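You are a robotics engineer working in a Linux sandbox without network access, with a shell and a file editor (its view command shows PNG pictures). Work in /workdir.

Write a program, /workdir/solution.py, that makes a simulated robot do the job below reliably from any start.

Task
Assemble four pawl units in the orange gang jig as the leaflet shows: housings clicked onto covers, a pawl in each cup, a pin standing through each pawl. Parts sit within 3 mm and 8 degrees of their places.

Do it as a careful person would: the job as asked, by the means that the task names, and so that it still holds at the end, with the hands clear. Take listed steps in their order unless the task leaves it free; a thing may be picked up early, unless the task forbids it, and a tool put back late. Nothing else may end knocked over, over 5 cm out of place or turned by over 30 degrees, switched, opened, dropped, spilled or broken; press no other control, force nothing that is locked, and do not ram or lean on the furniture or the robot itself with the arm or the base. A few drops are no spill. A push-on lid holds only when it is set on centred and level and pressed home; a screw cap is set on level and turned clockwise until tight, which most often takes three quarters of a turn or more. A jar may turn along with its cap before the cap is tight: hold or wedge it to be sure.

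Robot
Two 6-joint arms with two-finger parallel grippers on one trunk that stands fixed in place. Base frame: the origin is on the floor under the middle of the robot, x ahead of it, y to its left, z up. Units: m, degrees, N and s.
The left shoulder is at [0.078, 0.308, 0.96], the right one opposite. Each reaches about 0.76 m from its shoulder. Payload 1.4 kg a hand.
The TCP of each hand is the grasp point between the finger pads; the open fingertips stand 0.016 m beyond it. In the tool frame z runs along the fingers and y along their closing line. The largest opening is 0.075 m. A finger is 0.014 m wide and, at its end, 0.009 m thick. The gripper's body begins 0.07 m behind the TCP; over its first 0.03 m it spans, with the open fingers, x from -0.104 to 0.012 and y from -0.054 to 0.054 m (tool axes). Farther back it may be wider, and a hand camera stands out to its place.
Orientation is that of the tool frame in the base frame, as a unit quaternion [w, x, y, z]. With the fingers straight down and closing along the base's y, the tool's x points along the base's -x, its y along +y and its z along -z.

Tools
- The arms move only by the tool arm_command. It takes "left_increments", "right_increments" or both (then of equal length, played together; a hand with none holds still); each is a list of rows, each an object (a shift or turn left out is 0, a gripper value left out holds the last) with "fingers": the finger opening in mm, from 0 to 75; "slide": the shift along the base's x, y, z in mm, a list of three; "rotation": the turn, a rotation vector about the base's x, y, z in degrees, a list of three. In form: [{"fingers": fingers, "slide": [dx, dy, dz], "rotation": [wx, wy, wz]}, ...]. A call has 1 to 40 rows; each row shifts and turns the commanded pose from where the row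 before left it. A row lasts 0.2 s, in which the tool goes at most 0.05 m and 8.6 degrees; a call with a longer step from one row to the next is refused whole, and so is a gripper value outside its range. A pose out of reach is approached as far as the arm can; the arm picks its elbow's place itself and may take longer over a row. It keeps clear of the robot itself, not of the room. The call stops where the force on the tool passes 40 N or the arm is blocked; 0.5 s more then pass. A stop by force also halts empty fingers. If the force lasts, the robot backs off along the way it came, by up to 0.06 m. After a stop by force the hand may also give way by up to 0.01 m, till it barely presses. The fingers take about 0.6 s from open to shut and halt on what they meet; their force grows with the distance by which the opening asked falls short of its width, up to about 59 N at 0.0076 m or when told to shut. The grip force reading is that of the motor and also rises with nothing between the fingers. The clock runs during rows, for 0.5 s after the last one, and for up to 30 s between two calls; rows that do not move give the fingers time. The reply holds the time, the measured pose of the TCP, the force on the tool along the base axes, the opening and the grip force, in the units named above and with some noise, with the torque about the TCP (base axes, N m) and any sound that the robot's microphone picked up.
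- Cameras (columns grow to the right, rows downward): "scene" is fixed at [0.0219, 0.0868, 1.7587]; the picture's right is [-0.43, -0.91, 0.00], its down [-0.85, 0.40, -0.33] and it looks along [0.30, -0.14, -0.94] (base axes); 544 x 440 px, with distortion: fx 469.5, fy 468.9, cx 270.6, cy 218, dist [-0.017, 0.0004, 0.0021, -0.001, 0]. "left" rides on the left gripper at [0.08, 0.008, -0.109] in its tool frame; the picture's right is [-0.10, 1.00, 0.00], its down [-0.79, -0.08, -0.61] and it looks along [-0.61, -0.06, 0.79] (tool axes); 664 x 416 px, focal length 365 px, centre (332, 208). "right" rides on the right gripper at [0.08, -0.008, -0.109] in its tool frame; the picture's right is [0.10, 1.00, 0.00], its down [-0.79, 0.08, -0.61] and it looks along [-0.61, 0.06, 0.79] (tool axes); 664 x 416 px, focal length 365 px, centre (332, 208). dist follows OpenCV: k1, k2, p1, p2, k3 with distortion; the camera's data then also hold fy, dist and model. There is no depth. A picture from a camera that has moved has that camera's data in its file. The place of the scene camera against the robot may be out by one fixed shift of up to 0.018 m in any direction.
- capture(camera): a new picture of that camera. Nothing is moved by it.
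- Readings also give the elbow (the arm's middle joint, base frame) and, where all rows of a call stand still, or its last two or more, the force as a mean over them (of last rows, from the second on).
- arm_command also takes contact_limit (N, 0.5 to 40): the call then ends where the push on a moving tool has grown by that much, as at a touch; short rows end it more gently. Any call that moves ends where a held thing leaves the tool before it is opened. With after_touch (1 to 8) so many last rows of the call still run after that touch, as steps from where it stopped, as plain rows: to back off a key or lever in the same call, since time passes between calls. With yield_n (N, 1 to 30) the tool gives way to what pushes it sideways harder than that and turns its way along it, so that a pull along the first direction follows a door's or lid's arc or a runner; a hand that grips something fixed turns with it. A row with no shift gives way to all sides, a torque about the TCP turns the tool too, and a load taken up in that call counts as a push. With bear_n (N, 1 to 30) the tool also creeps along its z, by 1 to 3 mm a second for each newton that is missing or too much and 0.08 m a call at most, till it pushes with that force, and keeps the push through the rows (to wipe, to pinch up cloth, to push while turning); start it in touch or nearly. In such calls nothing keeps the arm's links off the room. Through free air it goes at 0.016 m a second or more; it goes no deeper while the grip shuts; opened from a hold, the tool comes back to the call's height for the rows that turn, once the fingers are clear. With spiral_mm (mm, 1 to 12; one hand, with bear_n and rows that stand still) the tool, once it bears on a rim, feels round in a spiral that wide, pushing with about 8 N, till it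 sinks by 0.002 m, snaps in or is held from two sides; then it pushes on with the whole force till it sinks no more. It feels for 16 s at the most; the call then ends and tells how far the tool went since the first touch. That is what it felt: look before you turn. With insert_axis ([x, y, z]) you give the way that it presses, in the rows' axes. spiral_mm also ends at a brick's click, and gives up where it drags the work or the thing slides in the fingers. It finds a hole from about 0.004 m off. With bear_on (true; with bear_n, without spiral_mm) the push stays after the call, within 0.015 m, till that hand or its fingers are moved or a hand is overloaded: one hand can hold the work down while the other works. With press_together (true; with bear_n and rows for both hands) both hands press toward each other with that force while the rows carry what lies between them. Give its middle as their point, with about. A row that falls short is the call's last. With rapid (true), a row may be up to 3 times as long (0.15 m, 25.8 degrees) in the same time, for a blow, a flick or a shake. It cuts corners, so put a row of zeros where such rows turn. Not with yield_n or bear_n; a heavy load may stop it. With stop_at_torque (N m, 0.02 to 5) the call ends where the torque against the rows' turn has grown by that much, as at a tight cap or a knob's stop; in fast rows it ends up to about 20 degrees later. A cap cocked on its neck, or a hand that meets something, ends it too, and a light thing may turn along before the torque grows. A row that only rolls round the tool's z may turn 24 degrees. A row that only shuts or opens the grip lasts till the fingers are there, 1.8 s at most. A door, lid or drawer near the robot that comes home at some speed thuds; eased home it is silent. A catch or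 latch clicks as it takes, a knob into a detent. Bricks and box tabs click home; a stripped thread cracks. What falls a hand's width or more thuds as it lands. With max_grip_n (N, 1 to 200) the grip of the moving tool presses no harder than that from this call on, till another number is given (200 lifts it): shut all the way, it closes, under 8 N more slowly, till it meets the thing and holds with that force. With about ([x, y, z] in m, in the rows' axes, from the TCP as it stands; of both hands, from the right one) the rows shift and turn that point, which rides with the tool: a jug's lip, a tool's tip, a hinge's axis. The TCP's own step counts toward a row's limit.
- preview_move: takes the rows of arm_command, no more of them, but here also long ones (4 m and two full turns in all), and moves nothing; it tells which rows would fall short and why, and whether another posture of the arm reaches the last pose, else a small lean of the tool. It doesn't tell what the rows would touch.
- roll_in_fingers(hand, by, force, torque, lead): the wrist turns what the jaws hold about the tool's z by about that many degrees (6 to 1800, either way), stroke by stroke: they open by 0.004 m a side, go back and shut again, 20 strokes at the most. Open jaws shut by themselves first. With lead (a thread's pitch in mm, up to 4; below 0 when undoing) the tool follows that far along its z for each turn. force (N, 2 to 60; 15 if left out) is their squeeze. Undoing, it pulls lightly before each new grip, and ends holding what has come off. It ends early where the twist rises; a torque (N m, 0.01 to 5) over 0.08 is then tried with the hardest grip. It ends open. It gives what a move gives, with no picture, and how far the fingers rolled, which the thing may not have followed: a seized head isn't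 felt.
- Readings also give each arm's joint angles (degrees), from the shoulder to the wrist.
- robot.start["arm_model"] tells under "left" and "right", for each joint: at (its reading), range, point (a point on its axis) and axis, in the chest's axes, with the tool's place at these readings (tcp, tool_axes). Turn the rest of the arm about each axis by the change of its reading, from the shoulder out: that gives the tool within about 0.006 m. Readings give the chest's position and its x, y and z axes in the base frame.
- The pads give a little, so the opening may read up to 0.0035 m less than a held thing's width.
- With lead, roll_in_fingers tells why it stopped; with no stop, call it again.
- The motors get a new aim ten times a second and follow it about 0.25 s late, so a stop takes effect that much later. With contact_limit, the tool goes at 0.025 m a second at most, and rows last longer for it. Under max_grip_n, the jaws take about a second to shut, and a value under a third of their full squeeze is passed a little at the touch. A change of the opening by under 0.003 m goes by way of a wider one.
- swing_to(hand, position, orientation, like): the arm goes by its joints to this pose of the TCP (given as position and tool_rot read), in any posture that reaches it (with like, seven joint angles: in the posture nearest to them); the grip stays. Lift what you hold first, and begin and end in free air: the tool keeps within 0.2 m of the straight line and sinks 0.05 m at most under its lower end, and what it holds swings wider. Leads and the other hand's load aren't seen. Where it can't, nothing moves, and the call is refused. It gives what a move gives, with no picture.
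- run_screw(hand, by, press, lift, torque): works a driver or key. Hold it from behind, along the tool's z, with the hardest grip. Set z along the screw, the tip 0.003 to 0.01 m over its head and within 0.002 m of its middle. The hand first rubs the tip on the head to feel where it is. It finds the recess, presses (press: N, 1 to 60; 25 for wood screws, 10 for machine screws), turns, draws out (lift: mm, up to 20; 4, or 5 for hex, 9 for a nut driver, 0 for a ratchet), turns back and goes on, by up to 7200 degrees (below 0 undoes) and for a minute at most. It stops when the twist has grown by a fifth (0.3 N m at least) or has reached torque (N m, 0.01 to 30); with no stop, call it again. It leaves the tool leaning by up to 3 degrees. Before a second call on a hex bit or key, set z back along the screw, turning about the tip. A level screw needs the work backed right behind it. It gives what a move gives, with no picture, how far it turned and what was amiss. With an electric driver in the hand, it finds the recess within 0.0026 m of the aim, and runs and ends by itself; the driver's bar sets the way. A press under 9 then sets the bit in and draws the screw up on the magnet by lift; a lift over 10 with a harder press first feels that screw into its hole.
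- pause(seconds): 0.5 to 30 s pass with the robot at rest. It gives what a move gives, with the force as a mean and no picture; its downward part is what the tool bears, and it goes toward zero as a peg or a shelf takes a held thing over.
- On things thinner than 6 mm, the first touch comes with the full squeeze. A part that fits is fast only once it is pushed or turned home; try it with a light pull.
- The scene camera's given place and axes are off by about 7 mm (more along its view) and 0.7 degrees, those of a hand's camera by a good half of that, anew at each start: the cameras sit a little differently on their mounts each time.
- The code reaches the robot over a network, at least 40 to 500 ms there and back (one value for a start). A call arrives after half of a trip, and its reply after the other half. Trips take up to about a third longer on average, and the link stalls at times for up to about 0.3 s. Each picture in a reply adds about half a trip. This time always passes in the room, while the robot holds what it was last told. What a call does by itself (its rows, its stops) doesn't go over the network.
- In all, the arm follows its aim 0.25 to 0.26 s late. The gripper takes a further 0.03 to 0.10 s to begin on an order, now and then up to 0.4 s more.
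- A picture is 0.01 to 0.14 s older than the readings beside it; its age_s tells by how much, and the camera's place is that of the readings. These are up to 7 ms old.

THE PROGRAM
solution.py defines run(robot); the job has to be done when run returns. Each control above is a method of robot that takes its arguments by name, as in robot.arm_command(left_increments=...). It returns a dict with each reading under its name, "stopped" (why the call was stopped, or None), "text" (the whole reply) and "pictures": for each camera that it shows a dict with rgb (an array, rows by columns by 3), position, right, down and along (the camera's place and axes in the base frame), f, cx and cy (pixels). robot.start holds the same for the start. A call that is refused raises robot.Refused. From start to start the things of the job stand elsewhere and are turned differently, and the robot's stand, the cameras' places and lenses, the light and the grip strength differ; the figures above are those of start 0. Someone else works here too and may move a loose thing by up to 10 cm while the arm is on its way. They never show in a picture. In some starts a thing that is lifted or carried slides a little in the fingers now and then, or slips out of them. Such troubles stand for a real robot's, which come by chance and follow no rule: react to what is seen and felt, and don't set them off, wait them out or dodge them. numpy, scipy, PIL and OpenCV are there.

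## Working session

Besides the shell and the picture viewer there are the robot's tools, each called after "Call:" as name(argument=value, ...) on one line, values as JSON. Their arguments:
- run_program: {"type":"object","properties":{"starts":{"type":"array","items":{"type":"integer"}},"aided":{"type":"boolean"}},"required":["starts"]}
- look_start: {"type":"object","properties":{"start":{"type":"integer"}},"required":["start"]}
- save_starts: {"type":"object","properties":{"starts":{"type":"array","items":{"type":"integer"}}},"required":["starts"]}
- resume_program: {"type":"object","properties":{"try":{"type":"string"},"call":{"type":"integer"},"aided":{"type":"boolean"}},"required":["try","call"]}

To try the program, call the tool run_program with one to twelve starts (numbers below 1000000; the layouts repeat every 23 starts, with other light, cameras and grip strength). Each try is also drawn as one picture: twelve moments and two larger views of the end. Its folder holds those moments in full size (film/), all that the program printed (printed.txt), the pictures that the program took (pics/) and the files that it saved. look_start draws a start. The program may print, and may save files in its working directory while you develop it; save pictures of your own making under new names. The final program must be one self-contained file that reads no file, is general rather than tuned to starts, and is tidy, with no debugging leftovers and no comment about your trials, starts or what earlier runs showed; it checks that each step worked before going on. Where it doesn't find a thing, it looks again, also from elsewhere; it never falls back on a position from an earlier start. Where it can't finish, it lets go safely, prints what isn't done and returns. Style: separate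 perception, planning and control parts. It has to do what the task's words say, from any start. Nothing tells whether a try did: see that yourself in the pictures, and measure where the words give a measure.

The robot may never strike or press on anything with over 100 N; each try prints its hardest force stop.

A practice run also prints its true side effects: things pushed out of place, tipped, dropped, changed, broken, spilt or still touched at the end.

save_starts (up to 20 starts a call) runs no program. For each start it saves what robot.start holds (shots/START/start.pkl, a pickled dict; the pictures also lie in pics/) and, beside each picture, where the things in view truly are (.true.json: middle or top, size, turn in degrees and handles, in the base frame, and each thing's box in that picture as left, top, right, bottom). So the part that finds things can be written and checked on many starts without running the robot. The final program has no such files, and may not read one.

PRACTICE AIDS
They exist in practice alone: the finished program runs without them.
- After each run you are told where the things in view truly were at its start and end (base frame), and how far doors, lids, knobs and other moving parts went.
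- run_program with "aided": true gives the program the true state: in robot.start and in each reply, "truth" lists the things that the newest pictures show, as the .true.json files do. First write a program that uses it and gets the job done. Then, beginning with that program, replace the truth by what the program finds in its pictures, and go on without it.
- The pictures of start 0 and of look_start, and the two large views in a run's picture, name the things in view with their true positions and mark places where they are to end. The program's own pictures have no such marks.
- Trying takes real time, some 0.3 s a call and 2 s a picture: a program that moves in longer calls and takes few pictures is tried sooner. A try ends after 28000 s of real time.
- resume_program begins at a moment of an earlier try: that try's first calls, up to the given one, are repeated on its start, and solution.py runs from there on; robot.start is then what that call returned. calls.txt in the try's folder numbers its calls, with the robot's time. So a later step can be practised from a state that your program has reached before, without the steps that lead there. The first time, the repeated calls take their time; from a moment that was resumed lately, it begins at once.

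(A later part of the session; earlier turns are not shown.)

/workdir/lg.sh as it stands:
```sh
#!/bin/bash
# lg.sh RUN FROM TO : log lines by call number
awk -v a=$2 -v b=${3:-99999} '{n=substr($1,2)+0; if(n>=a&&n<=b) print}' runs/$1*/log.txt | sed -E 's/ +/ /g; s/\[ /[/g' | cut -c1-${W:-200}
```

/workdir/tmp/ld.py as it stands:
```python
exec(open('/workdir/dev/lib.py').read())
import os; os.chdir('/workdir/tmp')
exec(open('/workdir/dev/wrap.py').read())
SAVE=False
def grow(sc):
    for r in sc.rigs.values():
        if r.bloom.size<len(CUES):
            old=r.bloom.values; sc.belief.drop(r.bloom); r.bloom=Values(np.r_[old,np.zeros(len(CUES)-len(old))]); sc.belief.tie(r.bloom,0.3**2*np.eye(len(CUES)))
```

Call:
run_program(starts=[62,43,68,82,83,88])

```text
start 62: the program ran to its end; ended at 1834 s after 907 calls; force stops 0; side effects: none; picture: runs/039_start62/film.png
truly, at the start (base frame, m): small cover middle [0.422, -0.474, 0.75], turned 18.0 degrees; hub pawl middle [0.545, 0.254, 0.761], turned -90.0 degrees; pivot pin middle [0.545, -0.184, 0.76], turned -90.0 degrees; small cover middle [0.348, -0.369, 0.75], turned -93.0 degrees; hub pawl middle [0.546, 0.21, 0.761], turned -50.0 degrees; pivot pin middle [0.545, -0.228, 0.76], turned -90.0 degrees; small cover middle [0.383, -0.263, 0.75], turned -24.0 degrees; hub pawl middle [0.557, 0.174, 0.753], turned 1.0 degrees; pivot pin middle [0.545, -0.272, 0.76], turned -90.0 degrees; small cover middle [0.702, -0.295, 0.75], turned 92.0 degrees; hub pawl middle [0.558, 0.118, 0.753], turned 45.0 degrees; pivot pin middle [0.545, -0.316, 0.76], turned -90.0 degrees; small housing middle [0.346, 0.152, 0.757], turned -9.0 degrees; small housing middle [0.307, 0.295, 0.757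], turned -22.0 degrees; small housing middle [0.469, 0.128, 0.757], turned 146.0 degrees; small housing middle [0.429, 0.318, 0.757], turned 172.0 degrees
truly, at the end (base frame, m): hub pawl middle [0.417, 0.036, 0.791], turned 3.0 degrees; small cover middle [0.449, 0.02, 0.767], turned 3.0 degrees; hub pawl middle [0.418, -0.064, 0.791], turned 1.0 degrees; pivot pin middle [0.416, -0.064, 0.793], turned -60.0 degrees; small cover middle [0.449, -0.08, 0.767], turned 0.0 degrees; small cover middle [0.346, -0.08, 0.767], turned 1.0 degrees; small housing middle [0.341, -0.08, 0.794], turned 2.0 degrees; small housing middle [0.444, 0.02, 0.794], turned 3.0 degrees; small housing middle [0.34, 0.02, 0.794], turned 2.0 degrees; small housing middle [0.444, -0.08, 0.794], turned 1.0 degrees

start 43: the program ran to its end; ended at 2569 s after 1297 calls; force stops 0; side effects: none; picture: runs/039_start43/film.png
truly, at the start (base frame, m): small cover middle [0.444, -0.111, 0.75], turned 83.0 degrees; hub pawl middle [0.605, 0.297, 0.755], turned -101.0 degrees; pivot pin middle [0.595, -0.134, 0.76], turned -90.0 degrees; small cover middle [0.369, -0.237, 0.75], turned 66.0 degrees; hub pawl middle [0.596, 0.26, 0.761], turned -50.0 degrees; pivot pin middle [0.595, -0.178, 0.76], turned -90.0 degrees; small cover middle [0.474, -0.22, 0.75], turned -89.0 degrees; hub pawl middle [0.597, 0.218, 0.761], turned -10.0 degrees; pivot pin middle [0.595, -0.222, 0.76], turned -90.0 degrees; small cover middle [0.502, -0.373, 0.75], turned 80.0 degrees; hub pawl middle [0.612, 0.17, 0.752], turned 77.0 degrees; pivot pin middle [0.595, -0.266, 0.76], turned -90.0 degrees; small housing middle [0.364, 0.163, 0.757], turned 93.0 degrees; small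 housing middle [0.338, 0.402, 0.757], turned 80.0 degrees; small housing middle [0.767, 0.279, 0.757], turned -166.0 degrees; small housing middle [0.469, 0.322, 0.757], turned 1.0 degrees
truly, at the end (base frame, m): small cover middle [0.396, -0.03, 0.767], turned 2.0 degrees; hub pawl middle [0.469, -0.012, 0.791], turned -1.0 degrees; small cover middle [0.395, 0.07, 0.767], turned 1.0 degrees; hub pawl middle [0.365, -0.014, 0.791], turned 1.0 degrees; pivot pin middle [0.362, 0.086, 0.793], turned -135.0 degrees; small cover middle [0.5, -0.031, 0.767], turned -1.0 degrees; hub pawl middle [0.468, 0.087, 0.791], turned 1.0 degrees; pivot pin middle [0.468, -0.012, 0.793], turned -79.0 degrees; small cover middle [0.5, 0.07, 0.767], turned 1.0 degrees; hub pawl middle [0.364, 0.086, 0.791], turned 1.0 degrees; small housing middle [0.39, 0.07, 0.794], turned 1.0 degrees; small housing middle [0.494, 0.07, 0.794], turned 1.0 degrees; small housing middle [0.495, -0.03, 0.794], turned -1.0 degrees; small housing middle [0.391, -0.03, 0.794], turned 1.0 degrees

start 68: the program ran to its end; ended at 1780 s after 985 calls; force stops 0; side effects: none; picture: runs/039_start68/film.png
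truly, at the start (base frame, m): small cover middle [0.478, 0.031, 0.75], turned 35.0 degrees; hub pawl middle [0.482, 0.252, 0.753], turned -91.0 degrees; pivot pin middle [0.495, -0.184, 0.76], turned -90.0 degrees; small cover middle [0.304, -0.433, 0.75], turned -114.0 degrees; hub pawl middle [0.496, 0.21, 0.761], turned -50.0 degrees; pivot pin middle [0.495, -0.228, 0.76], turned -90.0 degrees; small cover middle [0.378, -0.226, 0.75], turned 104.0 degrees; hub pawl middle [0.497, 0.168, 0.761], turned -10.0 degrees; pivot pin middle [0.495, -0.272, 0.76], turned -90.0 degrees; small cover middle [0.476, -0.437, 0.75], turned -67.0 degrees; hub pawl middle [0.481, 0.109, 0.755], turned -143.0 degrees; pivot pin middle [0.495, -0.316, 0.76], turned -90.0 degrees; small housing middle [0.252, 0.122, 0.757], turned -143.0 degrees; small housing middle [0.271, 0.251, 0.757], turned -123.0 degrees; small housing middle [0.395, 0.195, 0.757], turned 168.0 degrees; small housing middle [0.545, 0.339, 0.757], turned 4.0 degrees
truly, at the end (base frame, m): small cover middle [0.399, -0.08, 0.767], turned 0.0 degrees; hub pawl middle [0.368, -0.063, 0.791], turned 0.0 degrees; pivot pin middle [0.263, 0.037, 0.793], turned -30.0 degrees; small cover middle [0.295, -0.08, 0.767], turned 2.0 degrees; hub pawl middle [0.265, 0.037, 0.791], turned -1.0 degrees; pivot pin middle [0.367, 0.037, 0.793], turned -133.0 degrees; small cover middle [0.4, 0.02, 0.767], turned -2.0 degrees; hub pawl middle [0.369, 0.038, 0.791], turned -1.0 degrees; pivot pin middle [0.366, -0.063, 0.793], turned -74.0 degrees; small cover middle [0.296, 0.02, 0.767], turned -1.0 degrees; hub pawl middle [0.263, -0.064, 0.791], turned 2.0 degrees; pivot pin middle [0.262, -0.063, 0.793], turned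 -180.0 degrees; small housing middle [0.395, 0.02, 0.794], turned -1.0 degrees; small housing middle [0.29, -0.08, 0.794], turned 2.0 degrees; small housing middle [0.291, 0.02, 0.794], turned -1.0 degrees; small housing middle [0.394, -0.08, 0.794], turned 0.0 degrees

start 82: the program ran to its end; ended at 1566 s after 780 calls; force stops 0; side effects: none; picture: runs/039_start82/film.png
truly, at the start (base frame, m): small cover middle [0.259, -0.18, 0.75], turned 2.0 degrees; hub pawl middle [0.495, 0.254, 0.761], turned -90.0 degrees; pivot pin middle [0.495, -0.184, 0.76], turned -90.0 degrees; small cover middle [0.481, -0.405, 0.75], turned 175.0 degrees; hub pawl middle [0.496, 0.21, 0.761], turned -50.0 degrees; pivot pin middle [0.495, -0.228, 0.76], turned -90.0 degrees; small cover middle [0.477, -0.081, 0.75], turned -53.0 degrees; hub pawl middle [0.497, 0.168, 0.761], turned -10.0 degrees; pivot pin middle [0.495, -0.272, 0.76], turned -90.0 degrees; small cover middle [0.314, -0.316, 0.75], turned -155.0 degrees; hub pawl middle [0.501, 0.113, 0.755], turned 23.0 degrees; pivot pin middle [0.495, -0.316, 0.76], turned -90.0 degrees; small housing middle [0.328, 0.192, 0.757], turned 174.0 degrees; small housing middle [0.27, 0.353, 0.757], turned -41.0 degrees; small housing middle [0.63, 0.272, 0.757], turned -78.0 degrees; small housing middle [0.414, 0.379, 0.757], turned 115.0 degrees
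truly, at the end (base frame, m): small cover middle [0.4, 0.02, 0.767], turned -1.0 degrees; hub pawl middle [0.369, -0.062, 0.791], turned -2.0 degrees; small cover middle [0.296, 0.02, 0.767], turned -1.0 degrees; hub pawl middle [0.265, 0.038, 0.791], turned -1.0 degrees; small cover middle [0.4, -0.08, 0.767], turned -2.0 degrees; hub pawl middle [0.369, 0.037, 0.791], turned -1.0 degrees; small cover middle [0.296, -0.08, 0.767], turned 0.0 degrees; hub pawl middle [0.268, 0.135, 0.745], turned -146.0 degrees; small housing middle [0.395, 0.02, 0.794], turned -1.0 degrees; small housing middle [0.291, -0.08, 0.794], turned 0.0 degrees; small housing middle [0.394, -0.08, 0.794], turned -2.0 degrees; small housing middle [0.291, 0.02, 0.794], turned -1.0 degrees
Trouble: a pawl is not where it was.
Trouble: no pawl can be picked up.
Trouble: no pawl can be picked up.
Trouble: no pawl can be picked up.
Trouble: no pawl can be picked up.
Trouble: no pawl can be picked up.
Trouble: no pawl can be picked up.
Trouble: no pawl can be picked up.
Trouble: no pawl can be picked up.
Not done: station 3 lacks its pawl, pin.

start 83: the program ran to its end; ended at 1803 s after 885 calls; force stops 0; side effects: none; picture: runs/039_start83/film.png
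truly, at the start (base frame, m): small cover middle [0.434, -0.409, 0.75], turned 8.0 degrees; hub pawl middle [0.557, 0.305, 0.753], turned -94.0 degrees; pivot pin middle [0.545, -0.134, 0.76], turned -90.0 degrees; small cover middle [0.321, -0.245, 0.75], turned -92.0 degrees; hub pawl middle [0.546, 0.26, 0.761], turned -50.0 degrees; small cover middle [0.433, -0.167, 0.75], turned -43.0 degrees; hub pawl middle [0.547, 0.218, 0.761], turned -10.0 degrees; small cover middle [0.696, -0.283, 0.75], turned 5.0 degrees; hub pawl middle [0.557, 0.156, 0.753], turned 58.0 degrees; pivot pin middle [0.545, -0.266, 0.76], turned -90.0 degrees; small housing middle [0.336, 0.242, 0.757], turned -150.0 degrees; small housing middle [0.459, 0.237, 0.757], turned 174.0 degrees; small housing middle [0.324, 0.363, 0.757], turned -178.0 degrees; small housing middle [0.45, 0.399, 0.757], turned 140.0 degrees
truly, at the end (base frame, m): small cover middle [0.346, 0.07, 0.767], turned 2.0 degrees; hub pawl middle [0.418, -0.012, 0.791], turned -1.0 degrees; pivot pin middle [0.416, -0.012, 0.793], turned -15.0 degrees; small cover middle [0.346, -0.03, 0.767], turned 1.0 degrees; hub pawl middle [0.314, 0.086, 0.791], turned 2.0 degrees; small cover middle [0.449, -0.03, 0.767], turned -1.0 degrees; hub pawl middle [0.418, 0.085, 0.791], turned 4.0 degrees; pivot pin middle [0.312, 0.086, 0.793], turned -90.0 degrees; small cover middle [0.45, 0.07, 0.767], turned 3.0 degrees; hub pawl middle [0.314, -0.014, 0.791], turned 1.0 degrees; small housing middle [0.341, -0.03, 0.794], turned 1.0 degrees; small housing middle [0.445, 0.07, 0.794], turned 3.0 degrees; small housing middle [0.341, 0.07, 0.794], turned 3.0 degrees; small housing middle [0.444, -0.03, 0.794], turned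 -1.0 degrees
Trouble: a housing is not where it was.

start 88: the program ran to its end; ended at 1846 s after 997 calls; force stops 0; side effects: none; picture: runs/039_start88/film.png
truly, at the start (base frame, m): small cover middle [0.29, -0.119, 0.75], turned -33.0 degrees; hub pawl middle [0.556, 0.346, 0.753], turned -94.0 degrees; pivot pin middle [0.545, -0.084, 0.76], turned -90.0 degrees; small cover middle [0.359, -0.29, 0.75], turned -100.0 degrees; hub pawl middle [0.531, 0.298, 0.752], turned -39.0 degrees; pivot pin middle [0.545, -0.128, 0.76], turned -90.0 degrees; small cover middle [0.422, -0.152, 0.75], turned -42.0 degrees; hub pawl middle [0.547, 0.268, 0.761], turned -10.0 degrees; pivot pin middle [0.545, -0.172, 0.76], turned -90.0 degrees; small cover middle [0.558, 0.028, 0.75], turned 31.0 degrees; hub pawl middle [0.548, 0.212, 0.753], turned 32.0 degrees; small housing middle [0.331, 0.247, 0.757], turned -14.0 degrees; small housing middle [0.314, 0.362, 0.757], turned -107.0 degrees; small housing middle [0.447, 0.26, 0.757], turned 17.0 degrees; small housing middle [0.43, 0.434, 0.757], turned -97.0 degrees
truly, at the end (base frame, m): small cover middle [0.346, 0.02, 0.767], turned -1.0 degrees; hub pawl middle [0.419, 0.138, 0.791], turned -2.0 degrees; small cover middle [0.45, 0.12, 0.767], turned -2.0 degrees; hub pawl middle [0.316, 0.037, 0.791], turned -1.0 degrees; pivot pin middle [0.417, 0.036, 0.793], turned -60.0 degrees; small cover middle [0.346, 0.12, 0.767], turned 1.0 degrees; hub pawl middle [0.419, 0.037, 0.791], turned 0.0 degrees; pivot pin middle [0.313, 0.136, 0.793], turned 15.0 degrees; small cover middle [0.45, 0.02, 0.767], turned 0.0 degrees; hub pawl middle [0.315, 0.136, 0.791], turned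 1.0 degrees; pivot pin middle [0.417, 0.138, 0.793], turned 31.0 degrees; small housing middle [0.445, 0.12, 0.794], turned -2.0 degrees; small housing middle [0.445, 0.02, 0.794], turned 0.0 degrees; small housing middle [0.341, 0.02, 0.794], turned -1.0 degrees; small housing middle [0.341, 0.12, 0.794], turned 1.0 degrees
Trouble: the arm was stopped: out of reach.
```

```bash
cd /workdir; for n in 62 43 68 83 88; do echo "== $n"; grep "EXAMINED" runs/039_start$n/log.txt | tail -8 | cut -c1-150; grep -c TWISTING runs/039_start$n/log.txt; done; echo; W=190 ./lg.sh 039_start82 200 700 | grep -v "look\|move \|creep\|fingers\|adopt" | uniq | head -120
```

```text
== 62
[882 1734s] EXAMINED pin [-0.3 -0.2  0.6] yaw 0.0 tilt 0.4 [ 0.79 57.77] at [421. -74.] hyaw False shank True
[882 1734s] EXAMINED pawl [ 0.1 -0.1 -0.6] yaw 1.1 tilt 0.3 [  0.9  292.79] at [421. -74.] hyaw 1.0 shank False
[889 1757s] EXAMINED pin [ 0.1 -0.   0. ] yaw -0.2 tilt 0.5 [ 0.83 45.79] at [423.  25.] hyaw False shank True
[889 1757s] EXAMINED pawl [-0.3  0.2 -0.6] yaw 1.5 tilt 0.6 [  0.91 240.85] at [423.  25.] hyaw 2.6 shank False
[898 1791s] EXAMINED pin [ 0.1 -0.   0.2] yaw -0.4 tilt 0.8 [ 0.87 66.08] at [317. -72.] hyaw False shank True
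[898 1791s] EXAMINED pawl [ 0.2 -0.2 -0.6] yaw 0.8 tilt 0.4 [  0.92 291.1 ] at [317. -72.] hyaw 1.6 shank False
[906 1822s] EXAMINED pin [ 0.2 -0.2  0.4] yaw -0.4 tilt 0.2 [ 0.86 72.51] at [320.  29.] hyaw False shank True
[906 1822s] EXAMINED pawl [ 0.2 -0.2 -0.6] yaw 0.9 tilt 0.5 [  0.89 303.97] at [320.  29.] hyaw 1.6 shank False
0
== 43
[1276 2493s] EXAMINED pin [ 0.2  0.5 -0.1] yaw -0.1 tilt 1.5 [ 0.96 52.22] at [463. -22.] hyaw False shank True
[1276 2493s] EXAMINED pawl [ 0.3  0.3 -0.5] yaw -0.8 tilt 0.9 [  0.93 287.55] at [463. -22.] hyaw -1.4 shank False
[1283 2515s] EXAMINED pin [ 0.1  0.1 -0.6] yaw 0.0 tilt 0.4 [ 0.91 60.76] at [465.  77.] hyaw False shank True
[1283 2515s] EXAMINED pawl [-0.  -0.  -0.5] yaw 0.2 tilt 0.5 [  0.86 258.6 ] at [465.  77.] hyaw 1.0 shank False
[1289 2534s] EXAMINED pin [ 0.4 -0.3 -0.5] yaw 0.2 tilt 2.5 [ 0.87 65.45] at [359. -21.] hyaw False shank True
[1289 2534s] EXAMINED pawl [ 0.3 -0.4 -0.6] yaw 0.8 tilt 0.3 [  0.9  269.48] at [359. -21.] hyaw 0.8 shank False
[1296 2558s] EXAMINED pin [0.  0.1 0.3] yaw 0.3 tilt 0.4 [ 0.86 73.13] at [360.  79.] hyaw False shank True
[1296 2558s] EXAMINED pawl [ 0.  -0.  -0.6] yaw 0.7 tilt 0.3 [  0.91 277.14] at [360.  79.] hyaw 1.4 shank False
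1
== 68
[960 1688s] EXAMINED pin [-0.1  0.   0.1] yaw -0.2 tilt 0.2 [ 0.86 60.87] at [373. -54.] hyaw False shank True
[960 1688s] EXAMINED pawl [ 0.  -0.  -0.6] yaw -0.1 tilt 0.5 [  0.94 269.05] at [373. -54.] hyaw -0.2 shank False
[966 1708s] EXAMINED pin [-0.   0.1 -0.2] yaw -0.2 tilt 0.7 [ 0.9  55.86] at [372.  46.] hyaw False shank True
[966 1708s] EXAMINED pawl [-0.   0.4 -0.5] yaw -0.1 tilt 0.7 [  0.9  263.16] at [372.  46.] hyaw -1.2 shank False
[975 1740s] EXAMINED pin [ 0.1  0.3 -0.5] yaw 0.3 tilt 1.8 [ 0.86 74.54] at [268. -58.] hyaw False shank True
[975 1740s] EXAMINED pawl [ 0.   0.4 -0.6] yaw 0.9 tilt 0.0 [  0.9  299.79] at [268. -58.] hyaw 1.7 shank False
[984 1770s] EXAMINED pin [-0.  -0.1  0.3] yaw -0.3 tilt 0.3 [ 0.85 64.26] at [268.  44.] hyaw False shank True
[984 1770s] EXAMINED pawl [ 0.1 -0.3 -0.5] yaw -0.4 tilt 0.4 [  0.9  280.01] at [268.  43.] hyaw -1.3 shank False
1
== 83
[864 1716s] EXAMINED pin [ 0.   0.1 -0.3] yaw -0.1 tilt 0.5 [ 0.94 50.11] at [405. -13.] hyaw False shank True
[864 1716s] EXAMINED pawl [-0.2  0.1 -0.6] yaw -0.9 tilt 0.3 [  0.93 306.95] at [405. -13.] hyaw -1.1 shank False
[871 1744s] EXAMINED pin [-0.2  0.  -0.3] yaw -0.3 tilt 2.7 [ 0.9  62.05] at [404.  84.] hyaw False shank True
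[871 1744s] EXAMINED pawl [ 0.1 -0.5 -0.6] yaw 2.6 tilt 0.5 [  0.87 299.3 ] at [404.  84.] hyaw 3.1 shank False
[877 1768s] EXAMINED pin [ 0.   0.4 -0.4] yaw 0.1 tilt 0.5 [ 0.85 57.45] at [301. -15.] hyaw False shank True
[877 1768s] EXAMINED pawl [-0.   0.1 -0.4] yaw 0.9 tilt 0.4 [  0.84 294.69] at [301. -15.] hyaw 1.1 shank False
[884 1792s] EXAMINED pin [-0.1  0.   0.5] yaw 0.6 tilt 0.6 [ 0.89 59.18] at [300.  85.] hyaw False shank True
[884 1792s] EXAMINED pawl [-0.   0.  -0.6] yaw 1.5 tilt 0.4 [  0.82 302.17] at [300.  85.] hyaw 2.5 shank False
0
== 88
[974 1762s] EXAMINED pin [-0.   0.  -0.6] yaw -0.2 tilt 0.4 [ 0.83 56.77] at [417.  35.] hyaw False shank True
[974 1762s] EXAMINED pawl [ 0.3  0.  -0.5] yaw 0.1 tilt 0.3 [  0.91 312.13] at [417.  35.] hyaw 0.2 shank False
[982 1787s] EXAMINED pin [-0.1 -0.3 -0. ] yaw 0.3 tilt 2.0 [ 0.8  49.33] at [419. 136.] hyaw False shank True
[982 1787s] EXAMINED pawl [-0.   0.  -0.6] yaw -0.9 tilt 0.5 [  0.91 299.98] at [419. 136.] hyaw -1.7 shank False
[989 1812s] EXAMINED pin [0.  0.  0.5] yaw 0.5 tilt 0.9 [ 0.85 60.52] at [313.  37.] hyaw False shank True
[989 1812s] EXAMINED pawl [ 0.4  0.1 -0.4] yaw 0.1 tilt 0.7 [  0.89 294.9 ] at [313.  37.] hyaw -1.2 shank False
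[996 1836s] EXAMINED pin [ 0.3 -0.2  0.3] yaw 0.9 tilt 0.9 [ 0.81 66.52] at [314. 136.] hyaw False shank True
[996 1836s] EXAMINED pawl [ 0.4 -0.3 -0.5] yaw 0.4 tilt 0.6 [  0.84 284.57] at [314. 136.] hyaw 1.3 shank False
0

[214 466s] GRIPPED w 21.4 [0.5 0.1 0.8 0.3 -0. -0.1]
[216 469s] PICKED housing w 21.4 inhand [0.5 0.1 0.7 0.3 -0. -0.1]
[223 484s] DOWN [-0.1 0.6 1.2] yaw -0.2 tilt 0.1 inhand [-1.1 -0. 41.1] w 21.4
[224 487s] TEXT None | left joints allow a turn about the tool's z of: [130.0, -110.0] / heard: snap
[226 490s] PRESSED 1
[229 494s] EXAMINED housing [0.2 0.3 0.3] yaw -0.2 tilt 0.2 [0.85 1189.42] at [275. 22.] hyaw False shank False
[229 494s] GRIP housing [614.3 277.9 -0.2] yaw -77.6 tilt 0.1 left True w 22 tip [2.1 1.2 22. ] roll 0 goal [379.9 -77. 36.6] yaw 0.5 tilt 0.3 lean 24 24
[239 515s] GRIPPED w 21.8 [1.5 0. 0.9 -0.1 -0.1 0.1]
[241 519s] PICKED housing w 21.8 inhand [1.5 0. 0.9 -0.2 -0.1 0. ]
[249 538s] DOWN [0.2 0.2 1.3] yaw 0.1 tilt 0.3 inhand [9.8 -0.1 35.4] w 21.8
[250 541s] TEXT None | left joints allow a turn about the tool's z of: [60.0, -30.0] / heard: snap
[252 544s] PRESSED 1
[255 549s] EXAMINED housing [-0.1 0.2 0.3] yaw -0.2 tilt 0.1 [0.78 1211.53] at [380. -77.] hyaw False shank False
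[275 618s] SEARCHED pawl [477. 154. 10.] ['[481.4 215.5 15.1] yaw -49.9 tilt 0.5', '[481.6 171.3 15.2] yaw -9.5 tilt 0.1', '[483.8 118.7 11.6] yaw 15.0 tilt 48.2']
[283 642s] SEARCHED pawl [476. 234. 10.] ['[481.1 259.4 15.2] yaw -89.7 tilt 0.2']
[283 642s] GRIP pawl [481.7 171.4 15.2] yaw -9.6 tilt 0.1 left True w 8 tip [0. 0. 5.7] roll 0 goal [354.8 -60.1 48.2] yaw 0.3 tilt 0.2 lean 0 0
[299 686s] GRIPPED w 6.6 [2. -0.1 1.4 0.8 0. -15.2]
[301 690s] PICKED pawl w 6.6 inhand [2. -0.1 1.5 0.8 -0.2 -15. ]
[343 730s] DOWN [-0.1 0.7 -0.5] yaw 0.7 tilt 0.8 inhand [-2. -0. 21.6] w 6.5
[351 752s] EXAMINED pawl [-0.1 1. -0.7] yaw 1.2 tilt 0.8 [0.9 306.01] at [354. 39.] hyaw 0.3 shank False
[351 752s] GRIP pawl [481.2 215.5 15.3] yaw -49.6 tilt 0.2 left True w 8 tip [0. 0. 5.7] roll 0 goal [354.9 -60. 48.3] yaw 0.4 tilt 0.4 lean 0 0
[381 804s] GRIPPED w 6.9 [-0.2 -0. -0.4 -0.2 0.1 11.3]
[383 807s] PICKED pawl w 6.9 inhand [-0.3 -0. -0.3 -0.2 0.3 11.6]
[409 835s] DOWN [-0.5 0.5 -0.4] yaw 0.3 tilt 1.0 inhand [-0.1 -0.1 23.4] w 6.9
[417 852s] EXAMINED pawl [0.1 0. -0.7] yaw -0.6 tilt 0.9 [0.92 313.63] at [250. 40.] hyaw -0.6 shank False
[417 852s] GRIP pawl [481. 259.6 15.3] yaw -89.7 tilt 0.2 left True w 8 tip [0. 0. 5.7] roll 0 goal [354.9 -60. 48.2] yaw 0.4 tilt 0.4 lean 0 0
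[433 885s] GRIPPED w 6.6 [0.1 0. -0.8 0. -0.6 -1. ]
[435 888s] PICKED pawl w 6.6 inhand [0.2 0.1 -0.9 0.1 -0.6 -1.6]
[460 923s] DOWN [1.2 -0.3 -0.8] yaw -0.1 tilt 0.9 inhand [-0. -0. 23.8] w 6.6
[469 951s] EXAMINED pawl [0.9 -0.8 -0.7] yaw 0.3 tilt 0.4 [0.93 308.16] at [355. -60.] hyaw -1.1 shank False
[469 951s] GRIP pawl [483.8 118.9 11.4] yaw 15.4 tilt 48.4 left False w 8 tip [2. -1.2 8.5] roll 0 goal [249.1 318.5 2.4] yaw 120.0 tilt 24.0 lean 27 37
[486 985s] LOSE pawl [487.77 116.99 13.94]
[486 985s] TROUBLE a pawl is not where it was
[498 1015s] SEARCHED pawl [488. 117. 14.] ['[486.5 117.2 13.7] yaw 13.5 tilt 110.1']
[498 1015s] GRIP pawl [486.5 117.2 13.7] yaw 13.5 tilt 110.1 left False w 3 tip [-2.9 3.8 1.6] roll 12 goal [253.7 140.4 5. ] yaw -150.0 tilt 59.0 lean 16 34
[515 1055s] GRIPPED w 2.6 [1.2 0. -1.2 -0. -0.7 0.3]
[517 1058s] PICKED pawl w 2.6 inhand [1.4 0.1 -1.2 0.1 -1.2 0.3]
[538 1088s] DOWN [0.4 0.3 0.8] yaw 2.1 tilt 0.3 inhand [-0.8 -1.6 23.2] w 2.6
[541 1095s] LOSE pawl [248.4 141.62 7.48]
[548 1113s] SEARCHED pawl [248. 142. 7.] ['[255.7 138.5 4.3] yaw 117.8 tilt 176.5']
[548 1113s] TROUBLE no pawl can be picked up
[550 1138s] TROUBLE no pawl can be picked up
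[550 1138s] GRIP pin [483.5 -180.3 7.3] yaw 0.5 tilt 0.8 right True w 5 tip [-0.3 0.5 19.5] roll 0 goal [354.3 39.4 40.9] yaw 0.6 tilt 0.3 lean 7 8
[566 1197s] tip [2. 4.5] 0.22 - [0. 0. 0.] foot [2.8 -0. 36.1] sd [0.8 1. 0.8]
[566 1197s] GRIPPED w 3.7 [0.7 -0. -0.6 0. 0.2 0. ]
[568 1200s] tip [3.8 1. ] 0.28 - [0. 0. 0.] foot [2.5 0. 37.2] sd [0.7 0.8 0.4]
[568 1200s] PICKED pin w 3.7 inhand [0.7 -0. -0.7 0. 0.3 0.1]
[571 1208s] tip [3.5 1.5] 0.52 used [-0.4 1.5 -0. ] foot [2. 1.5 37.2] sd [0.3 0.4 0.4]
[573 1212s] tip [0.2 -0.2] 0.75 used [0.1 0. 0. ] foot [2. 1.5 37.3] sd [0.3 0.4 0.4]
[580 1218s] tip [0. -0.2] 0.97 used [0.1 -0. 0. ] foot [2.1 1.5 37.3] sd [0.2 0.3 0.4]
[591 1228s] tip [0. 0.] 0.84 - [0. 0. 0.] foot [2.1 1.5 37.3] sd [0.5 0.7 0.5]
[591 1228s] DOWN [0.1 -0. 0.4] yaw -0.1 tilt 1.1 inhand [2.1 1.5 37.3] w 3.7
[591 1228s] REST [0.2 -0.1 5.2] -> [0.2 -0.1 5.2]
[595 1232s] tip [0. -0.2] 1.14 - [0. 0. 0.] foot [2.1 1.5 37.3] sd [0.5 0.7 0.5]
[609 1244s] tip [0. 0.] 0.61 - [0. 0. 0.] foot [2.1 1.5 37.3] sd [0.6 0.9 0.6]
[609 1244s] DOWN [-0.1 0.5 -0.9] yaw 0.1 tilt 1.6 inhand [2.1 1.5 37.3] w 3.7
[609 1244s] REST [0.9 -0.3 -6.2] -> [0.9 -0.3 -6.2]
[617 1263s] EXAMINED pin [0.1 0. -0.5] yaw -0.8 tilt 0.3 [0.83 54.2 ] at [354. 39.] hyaw False shank True
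[617 1263s] EXAMINED pawl [0. 0. -0.6] yaw -0.1 tilt 0.4 [0.94 285.09] at [354. 39.] hyaw -0.7 shank False
[617 1263s] GRIP pin [483.8 -224.7 7.3] yaw 0.4 tilt 1.2 right True w 5 tip [0.6 -0.2 19.5] roll 0 goal [355.2 -60. 40.8] yaw 149.8 tilt 0.3 lean 7 8
[633 1296s] tip [-0.2 -1.8] 0.16 - [0. 0. 0.] foot [2.8 0.1 36.7] sd [1.2 0.7 0.8]
[633 1296s] GRIPPED w 3.8 [0.9 0. -1. 0.1 0.3 -0. ]
[635 1299s] tip [0.8 -0.2] 0.47 - [0. 0. 0.] foot [2.2 0. 37.5] sd [0.8 0.7 0.4]
[635 1299s] PICKED pin w 3.8 inhand [1. 0. -1. 0.1 0.3 -0. ]
[638 1307s] tip [0.8 0.2] 0.66 used [-0.1 0.3 -0. ] foot [2.1 0.4 37.6] sd [0.4 0.2 0.3]
[640 1311s] tip [0. -0.2] 0.9 used [0.1 -0. 0. ] foot [2.2 0.3 37.6] sd [0.4 0.2 0.4]
[648 1318s] tip [0. -0.2] 1.14 used [0.1 -0. 0. ] foot [2.2 0.3 37.6] sd [0.4 0.2 0.4]
[652 1322s] tip [0. 0.] 1.27 used [0. 0. 0.] foot [2.2 0.3 37.6] sd [0.4 0.1 0.4]
[665 1334s] tip [0.2 -0.5] 0.82 - [0. 0. 0.] foot [2.2 0.3 37.6] sd [0.8 0.3 0.5]
[665 1334s] DOWN [0.2 -0.1 -0.7] yaw 0.6 tilt 1.4 inhand [2.2 0.3 37.6] w 3.8
[665 1334s] REST [0.1 -0.4 3.9] -> [0.1 -0.4 3.9]
[682 1349s] tip [0. -0.8] 0.61 - [0. 0. 0.] foot [2.2 0.3 37.6] sd [1. 0.4 0.6]
[682 1349s] DOWN [0.3 -0.4 -0.4] yaw 1.2 tilt 1.4 inhand [2.2 0.3 37.6] w 3.8
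[682 1349s] REST [0.6 -0.1 -6. ] -> [0.6 -0.1 -6. ]
[690 1368s] EXAMINED pin [-0.1 0. -0.7] yaw -0.6 tilt 1.1 [0.92 58.2 ] at [250. 40.] hyaw False shank True
[690 1368s] EXAMINED pawl [0.2 -0.1 -0.7] yaw -0.7 tilt 0.2 [0.94 285.2 ] at [250. 40.] hyaw -1.4 shank False
[690 1368s] GRIP pin [484.2 -268.5 7.1] yaw 0.5 tilt 0.2 right True w 5 tip [-0.2 0.6 19.5] roll 0 goal [355.3 -60. 40.8] yaw 29.9 tilt 0.3 lean 8 8
```

```bash
cd /workdir; W=200 ./lg.sh 039_start82 469 549 | grep -v "move \|creep\|fingers" | cut -c1-200; cat cr.py tmp/raw.py tmp/rp.py
```

```text
[469 951s] look left 0.4s shift [1.14 0.21] han0.71/687 jig0.71/601 rac0.86/531 hou0.82/356 hou0.85/519 hou0.77/1196
[469 951s] adopt pawl 3 3 ('[356.2 -60.4 45.9] yaw 0.1 tilt 0.5', array([0.93, 308.16]))
[469 951s] EXAMINED pawl [0.9 -0.8 -0.7] yaw 0.3 tilt 0.4 [0.93 308.16] at [355. -60.] hyaw -1.1 shank False
[469 951s] GRIP pawl [483.8 118.9 11.4] yaw 15.4 tilt 48.4 left False w 8 tip [2. -1.2 8.5] roll 0 goal [249.1 318.5 2.4] yaw 120.0 tilt 24.0 lean 27 37
[473 970s] look left 0.3s shift [0.28 0.08] han0.83/735 str0.86/561 paw0.78/109
[475 972s] look left 0.3s shift [0.6 0.07] han0.80/735 str0.88/581 hou0.78/147 paw0.81/116
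[477 975s] look left 0.3s shift [0.8 0.14] han0.76/735 str0.86/618 hou0.78/151 paw0.79/117
[482 978s] look left 0.3s shift [0.28 0.04] han0.72/732 str0.87/601 paw0.25/100
[486 985s] look left 0.4s shift [1.15 0.34] han0.80/735 str0.85/590 paw0.32/116
[486 985s] LOSE pawl [487.77 116.99 13.94]
[486 985s] TROUBLE a pawl is not where it was
[491 995s] look left 0.3s shift [0.91 0.11] han0.88/690 jig0.95/87 str0.87/978 hou0.89/83
[494 1003s] look left 0.2s shift [0.48 0.19] han0.89/687 str0.82/633
[498 1015s] look left 0.6s shift [1.38 0.19] han0.88/687 jig0.60/543 str0.85/370 hou0.80/618 hou0.71/57 hou0.88/27 paw0.73/52
[498 1015s] adopt pawl 3 7 ('[486.5 117.2 13.6] yaw 13.4 tilt 109.7', array([0.84, 300.39]))
[498 1015s] adopt pawl 3 3 ('[486.5 117.2 13.7] yaw 13.5 tilt 110.1', array([0.84, 303.39]))
[498 1015s] SEARCHED pawl [488. 117. 14.] ['[486.5 117.2 13.7] yaw 13.5 tilt 110.1']
[498 1015s] GRIP pawl [486.5 117.2 13.7] yaw 13.5 tilt 110.1 left False w 3 tip [-2.9 3.8 1.6] roll 12 goal [253.7 140.4 5. ] yaw -150.0 tilt 59.0 lean 16 34
[501 1041s] look left 0.3s shift [1. 0.19] han0.76/729 jig0.97/33 str0.87/796 paw0.95/99
[503 1044s] look left 0.3s shift [0.48 0.12] han0.71/713 str0.89/831 paw0.84/91
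[505 1046s] look left 0.3s shift [0.51 0.1 ] han0.64/717 str0.89/811 paw0.91/101
[513 1052s] look left 0.3s shift [0.49 0.08] han0.61/714 str0.89/790 paw0.86/93
[515 1055s] look left 0.3s shift [0.48 0.12] paw0.86/75 str0.89/807
[515 1055s] GRIPPED w 2.6 [1.2 0. -1.2 -0. -0.7 0.3]
[517 1058s] look left 0.2s shift [0.72 0.09] paw0.95/75 str0.87/828
[517 1058s] PICKED pawl w 2.6 inhand [1.4 0.1 -1.2 0.1 -1.2 0.3]
[522 1074s] look left 0.3s shift [0.68 0.31] paw0.89/73 jig0.82/411 hou0.97/163
[524 1076s] look left 0.2s shift [0.61 0.06] paw0.86/75 jig0.81/455 hou0.99/130
[538 1088s] look left 0.2s shift [0.69 0.21] paw0.79/78 jig0.80/461 hou0.99/120
[538 1088s] DOWN [0.4 0.3 0.8] yaw 2.1 tilt 0.3 inhand [-0.8 -1.6 23.2] w 2.6
[541 1095s] LOSE pawl [248.4 141.62 7.48]
[544 1101s] look left 0.5s shift [0.54 0.12] han0.82/687 jig0.70/521 hou0.78/1067 paw0.93/107
[546 1106s] look left 0.3s shift [0.47 0.09] han0.81/687 jig0.75/355 str0.88/240 hou0.89/107
[548 1113s] look left 0.5s shift [0.47 0.18] han0.84/676 jig0.58/426 str0.85/177 hou0.83/210 paw0.89/18
[548 1113s] adopt pawl 3 7 ('[255.6 138.5 4.3] yaw 177.9 tilt 174.9', array([0.72, 316.32]))
[548 1113s] adopt pawl 3 3 ('[255.7 138.5 4.3] yaw 117.8 tilt 176.5', array([0.75, 320.62]))
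[548 1113s] SEARCHED pawl [248. 142. 7.] ['[255.7 138.5 4.3] yaw 117.8 tilt 176.5']
[548 1113s] TROUBLE no pawl can be picked up
import sys,glob,cv2; sys.path.insert(0,'dev'); from mont import mont
# cr.py RUN cols scale x0 x1 y0 y1 n...   (crop of overlays, in picture pixels)
r=sorted(glob.glob(f'runs/{sys.argv[1]}*'))[0]; x0,x1,y0,y1=[2*int(a) for a in sys.argv[4:8]]; ns=sys.argv[8:]
mont([cv2.imread(f'{r}/ov/{int(n):04d}.jpg')[y0:y1,x0:x1] for n in ns],int(sys.argv[2]),'tmp/m.png',float(sys.argv[3]),ns)
import sys,glob,cv2,os,numpy as np; sys.path.insert(0,'/workdir/dev'); from mont import mont
def picmap(r):
    fs=sorted([f for f in glob.glob(f'{r}/pics/*.png') if 'scene' not in f and not os.path.basename(f).startswith('000')],key=lambda f:int(os.path.basename(f).split('_')[0]))
    ns=[int(l.split()[0]) for l in open(f'{r}/calls.txt') if 'capture' in l]
    return dict(zip(ns[::-1],fs[::-1]))
# raw.py RUN cols scale gamma x0 x1 y0 y1 n...
if __name__=='__main__':
  r=sorted(glob.glob(f'/workdir/runs/{sys.argv[1]}*'))[0]; g=float(sys.argv[4]); x0,x1,y0,y1=map(int,sys.argv[5:9]); ns=sys.argv[9:]
  ims=[]; pm=picmap(r)
  for n in ns:
    im=cv2.imread(pm[int(n)])[y0:y1,x0:x1]
    im=(255*(im/255)**g).astype(np.uint8); s=float(sys.argv[3]); ims.append(cv2.resize(im,None,fx=s,fy=s,interpolation=cv2.INTER_CUBIC))
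  mont(ims,int(sys.argv[2]),'/workdir/tmp/m.png',1,ns)
exec(open('/workdir/tmp/ld.py').read())
import re
sys.path.insert(0,'/workdir/tmp')
from raw import picmap
class Rec:
    """replays the perception of a recorded run from a checkpoint"""
    def __init__(s,run):
        s.r=sorted(glob.glob(f'/workdir/runs/{run}*'))[0]; s.pm=picmap(s.r); s.raw={}
        f=open(s.r+'/raw.pkl','rb')
        try:
            while 1: d=pickle.load(f); s.raw[d['n']]=d
        except EOFError: pass
        s.lines=[(int(l[1:].split()[0]),l.split('] ',1)[1].strip()) for l in open(s.r+'/log.txt') if re.match(r'\[\d+ \d+s\] ',l)]
        s.w={}
        for n,l in s.lines:
            if l.startswith('fingers'): s.w[n]=float(l.split()[2])
            elif l.startswith('move'): s.w[n]=float(l.split()[-1])
        s.cks=sorted(int(os.path.basename(f)[2:-4]) for f in glob.glob(s.r+'/ck*.pkl'))
    def ck(s,n):
        s.n=max(c for c in s.cks if c<=n); s.J=load(f'{s.r}/ck{s.n}.pkl'); s.sc=s.J.scene; return s.J
    def pic(s,n):
        f=s.pm[n]; d=json.load(open(f.replace('.png','.json'))); d['rgb']=cv2.imread(f)[:,:,::-1].copy()
        return os.path.basename(f).split('_')[1][:-4],d
    def step(s):
        s.n+=1; n=s.n
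        if n in s.pm: return s.sc.observe(*s.pic(n))
        d=s.raw.get(n)
        if d:
            rig=s.sc.rigs[d['side']]; rig.angles=np.delete(d['qa'],2)*DEG; rig.follow(d['read'])
            if n in s.w: rig.open_to(s.w[n])
            if d['fing']: rig.unsettle(0.3)
    def upto(s,n):
        v=None
        while s.n<n: v=s.step() or v
        return v
    def find(s,pat): return [(n,l) for n,l in s.lines if re.search(pat,l)]
def fmt(x): return f"{x[:3,3].round(1)} yaw {yaw_of(x):.1f} tilt {float(tilt_of(x)):.1f}"
```

```bash
cd /workdir; python3 cr.py 039_start82 3 1.3 230 430 30 200 477 482 486 544 546 548; cp tmp/m.png tmp/m1.png; python3 tmp/raw.py 039_start82 3 3 0.7 250 420 30 170 544 546 548
```

```text
(no output)
```

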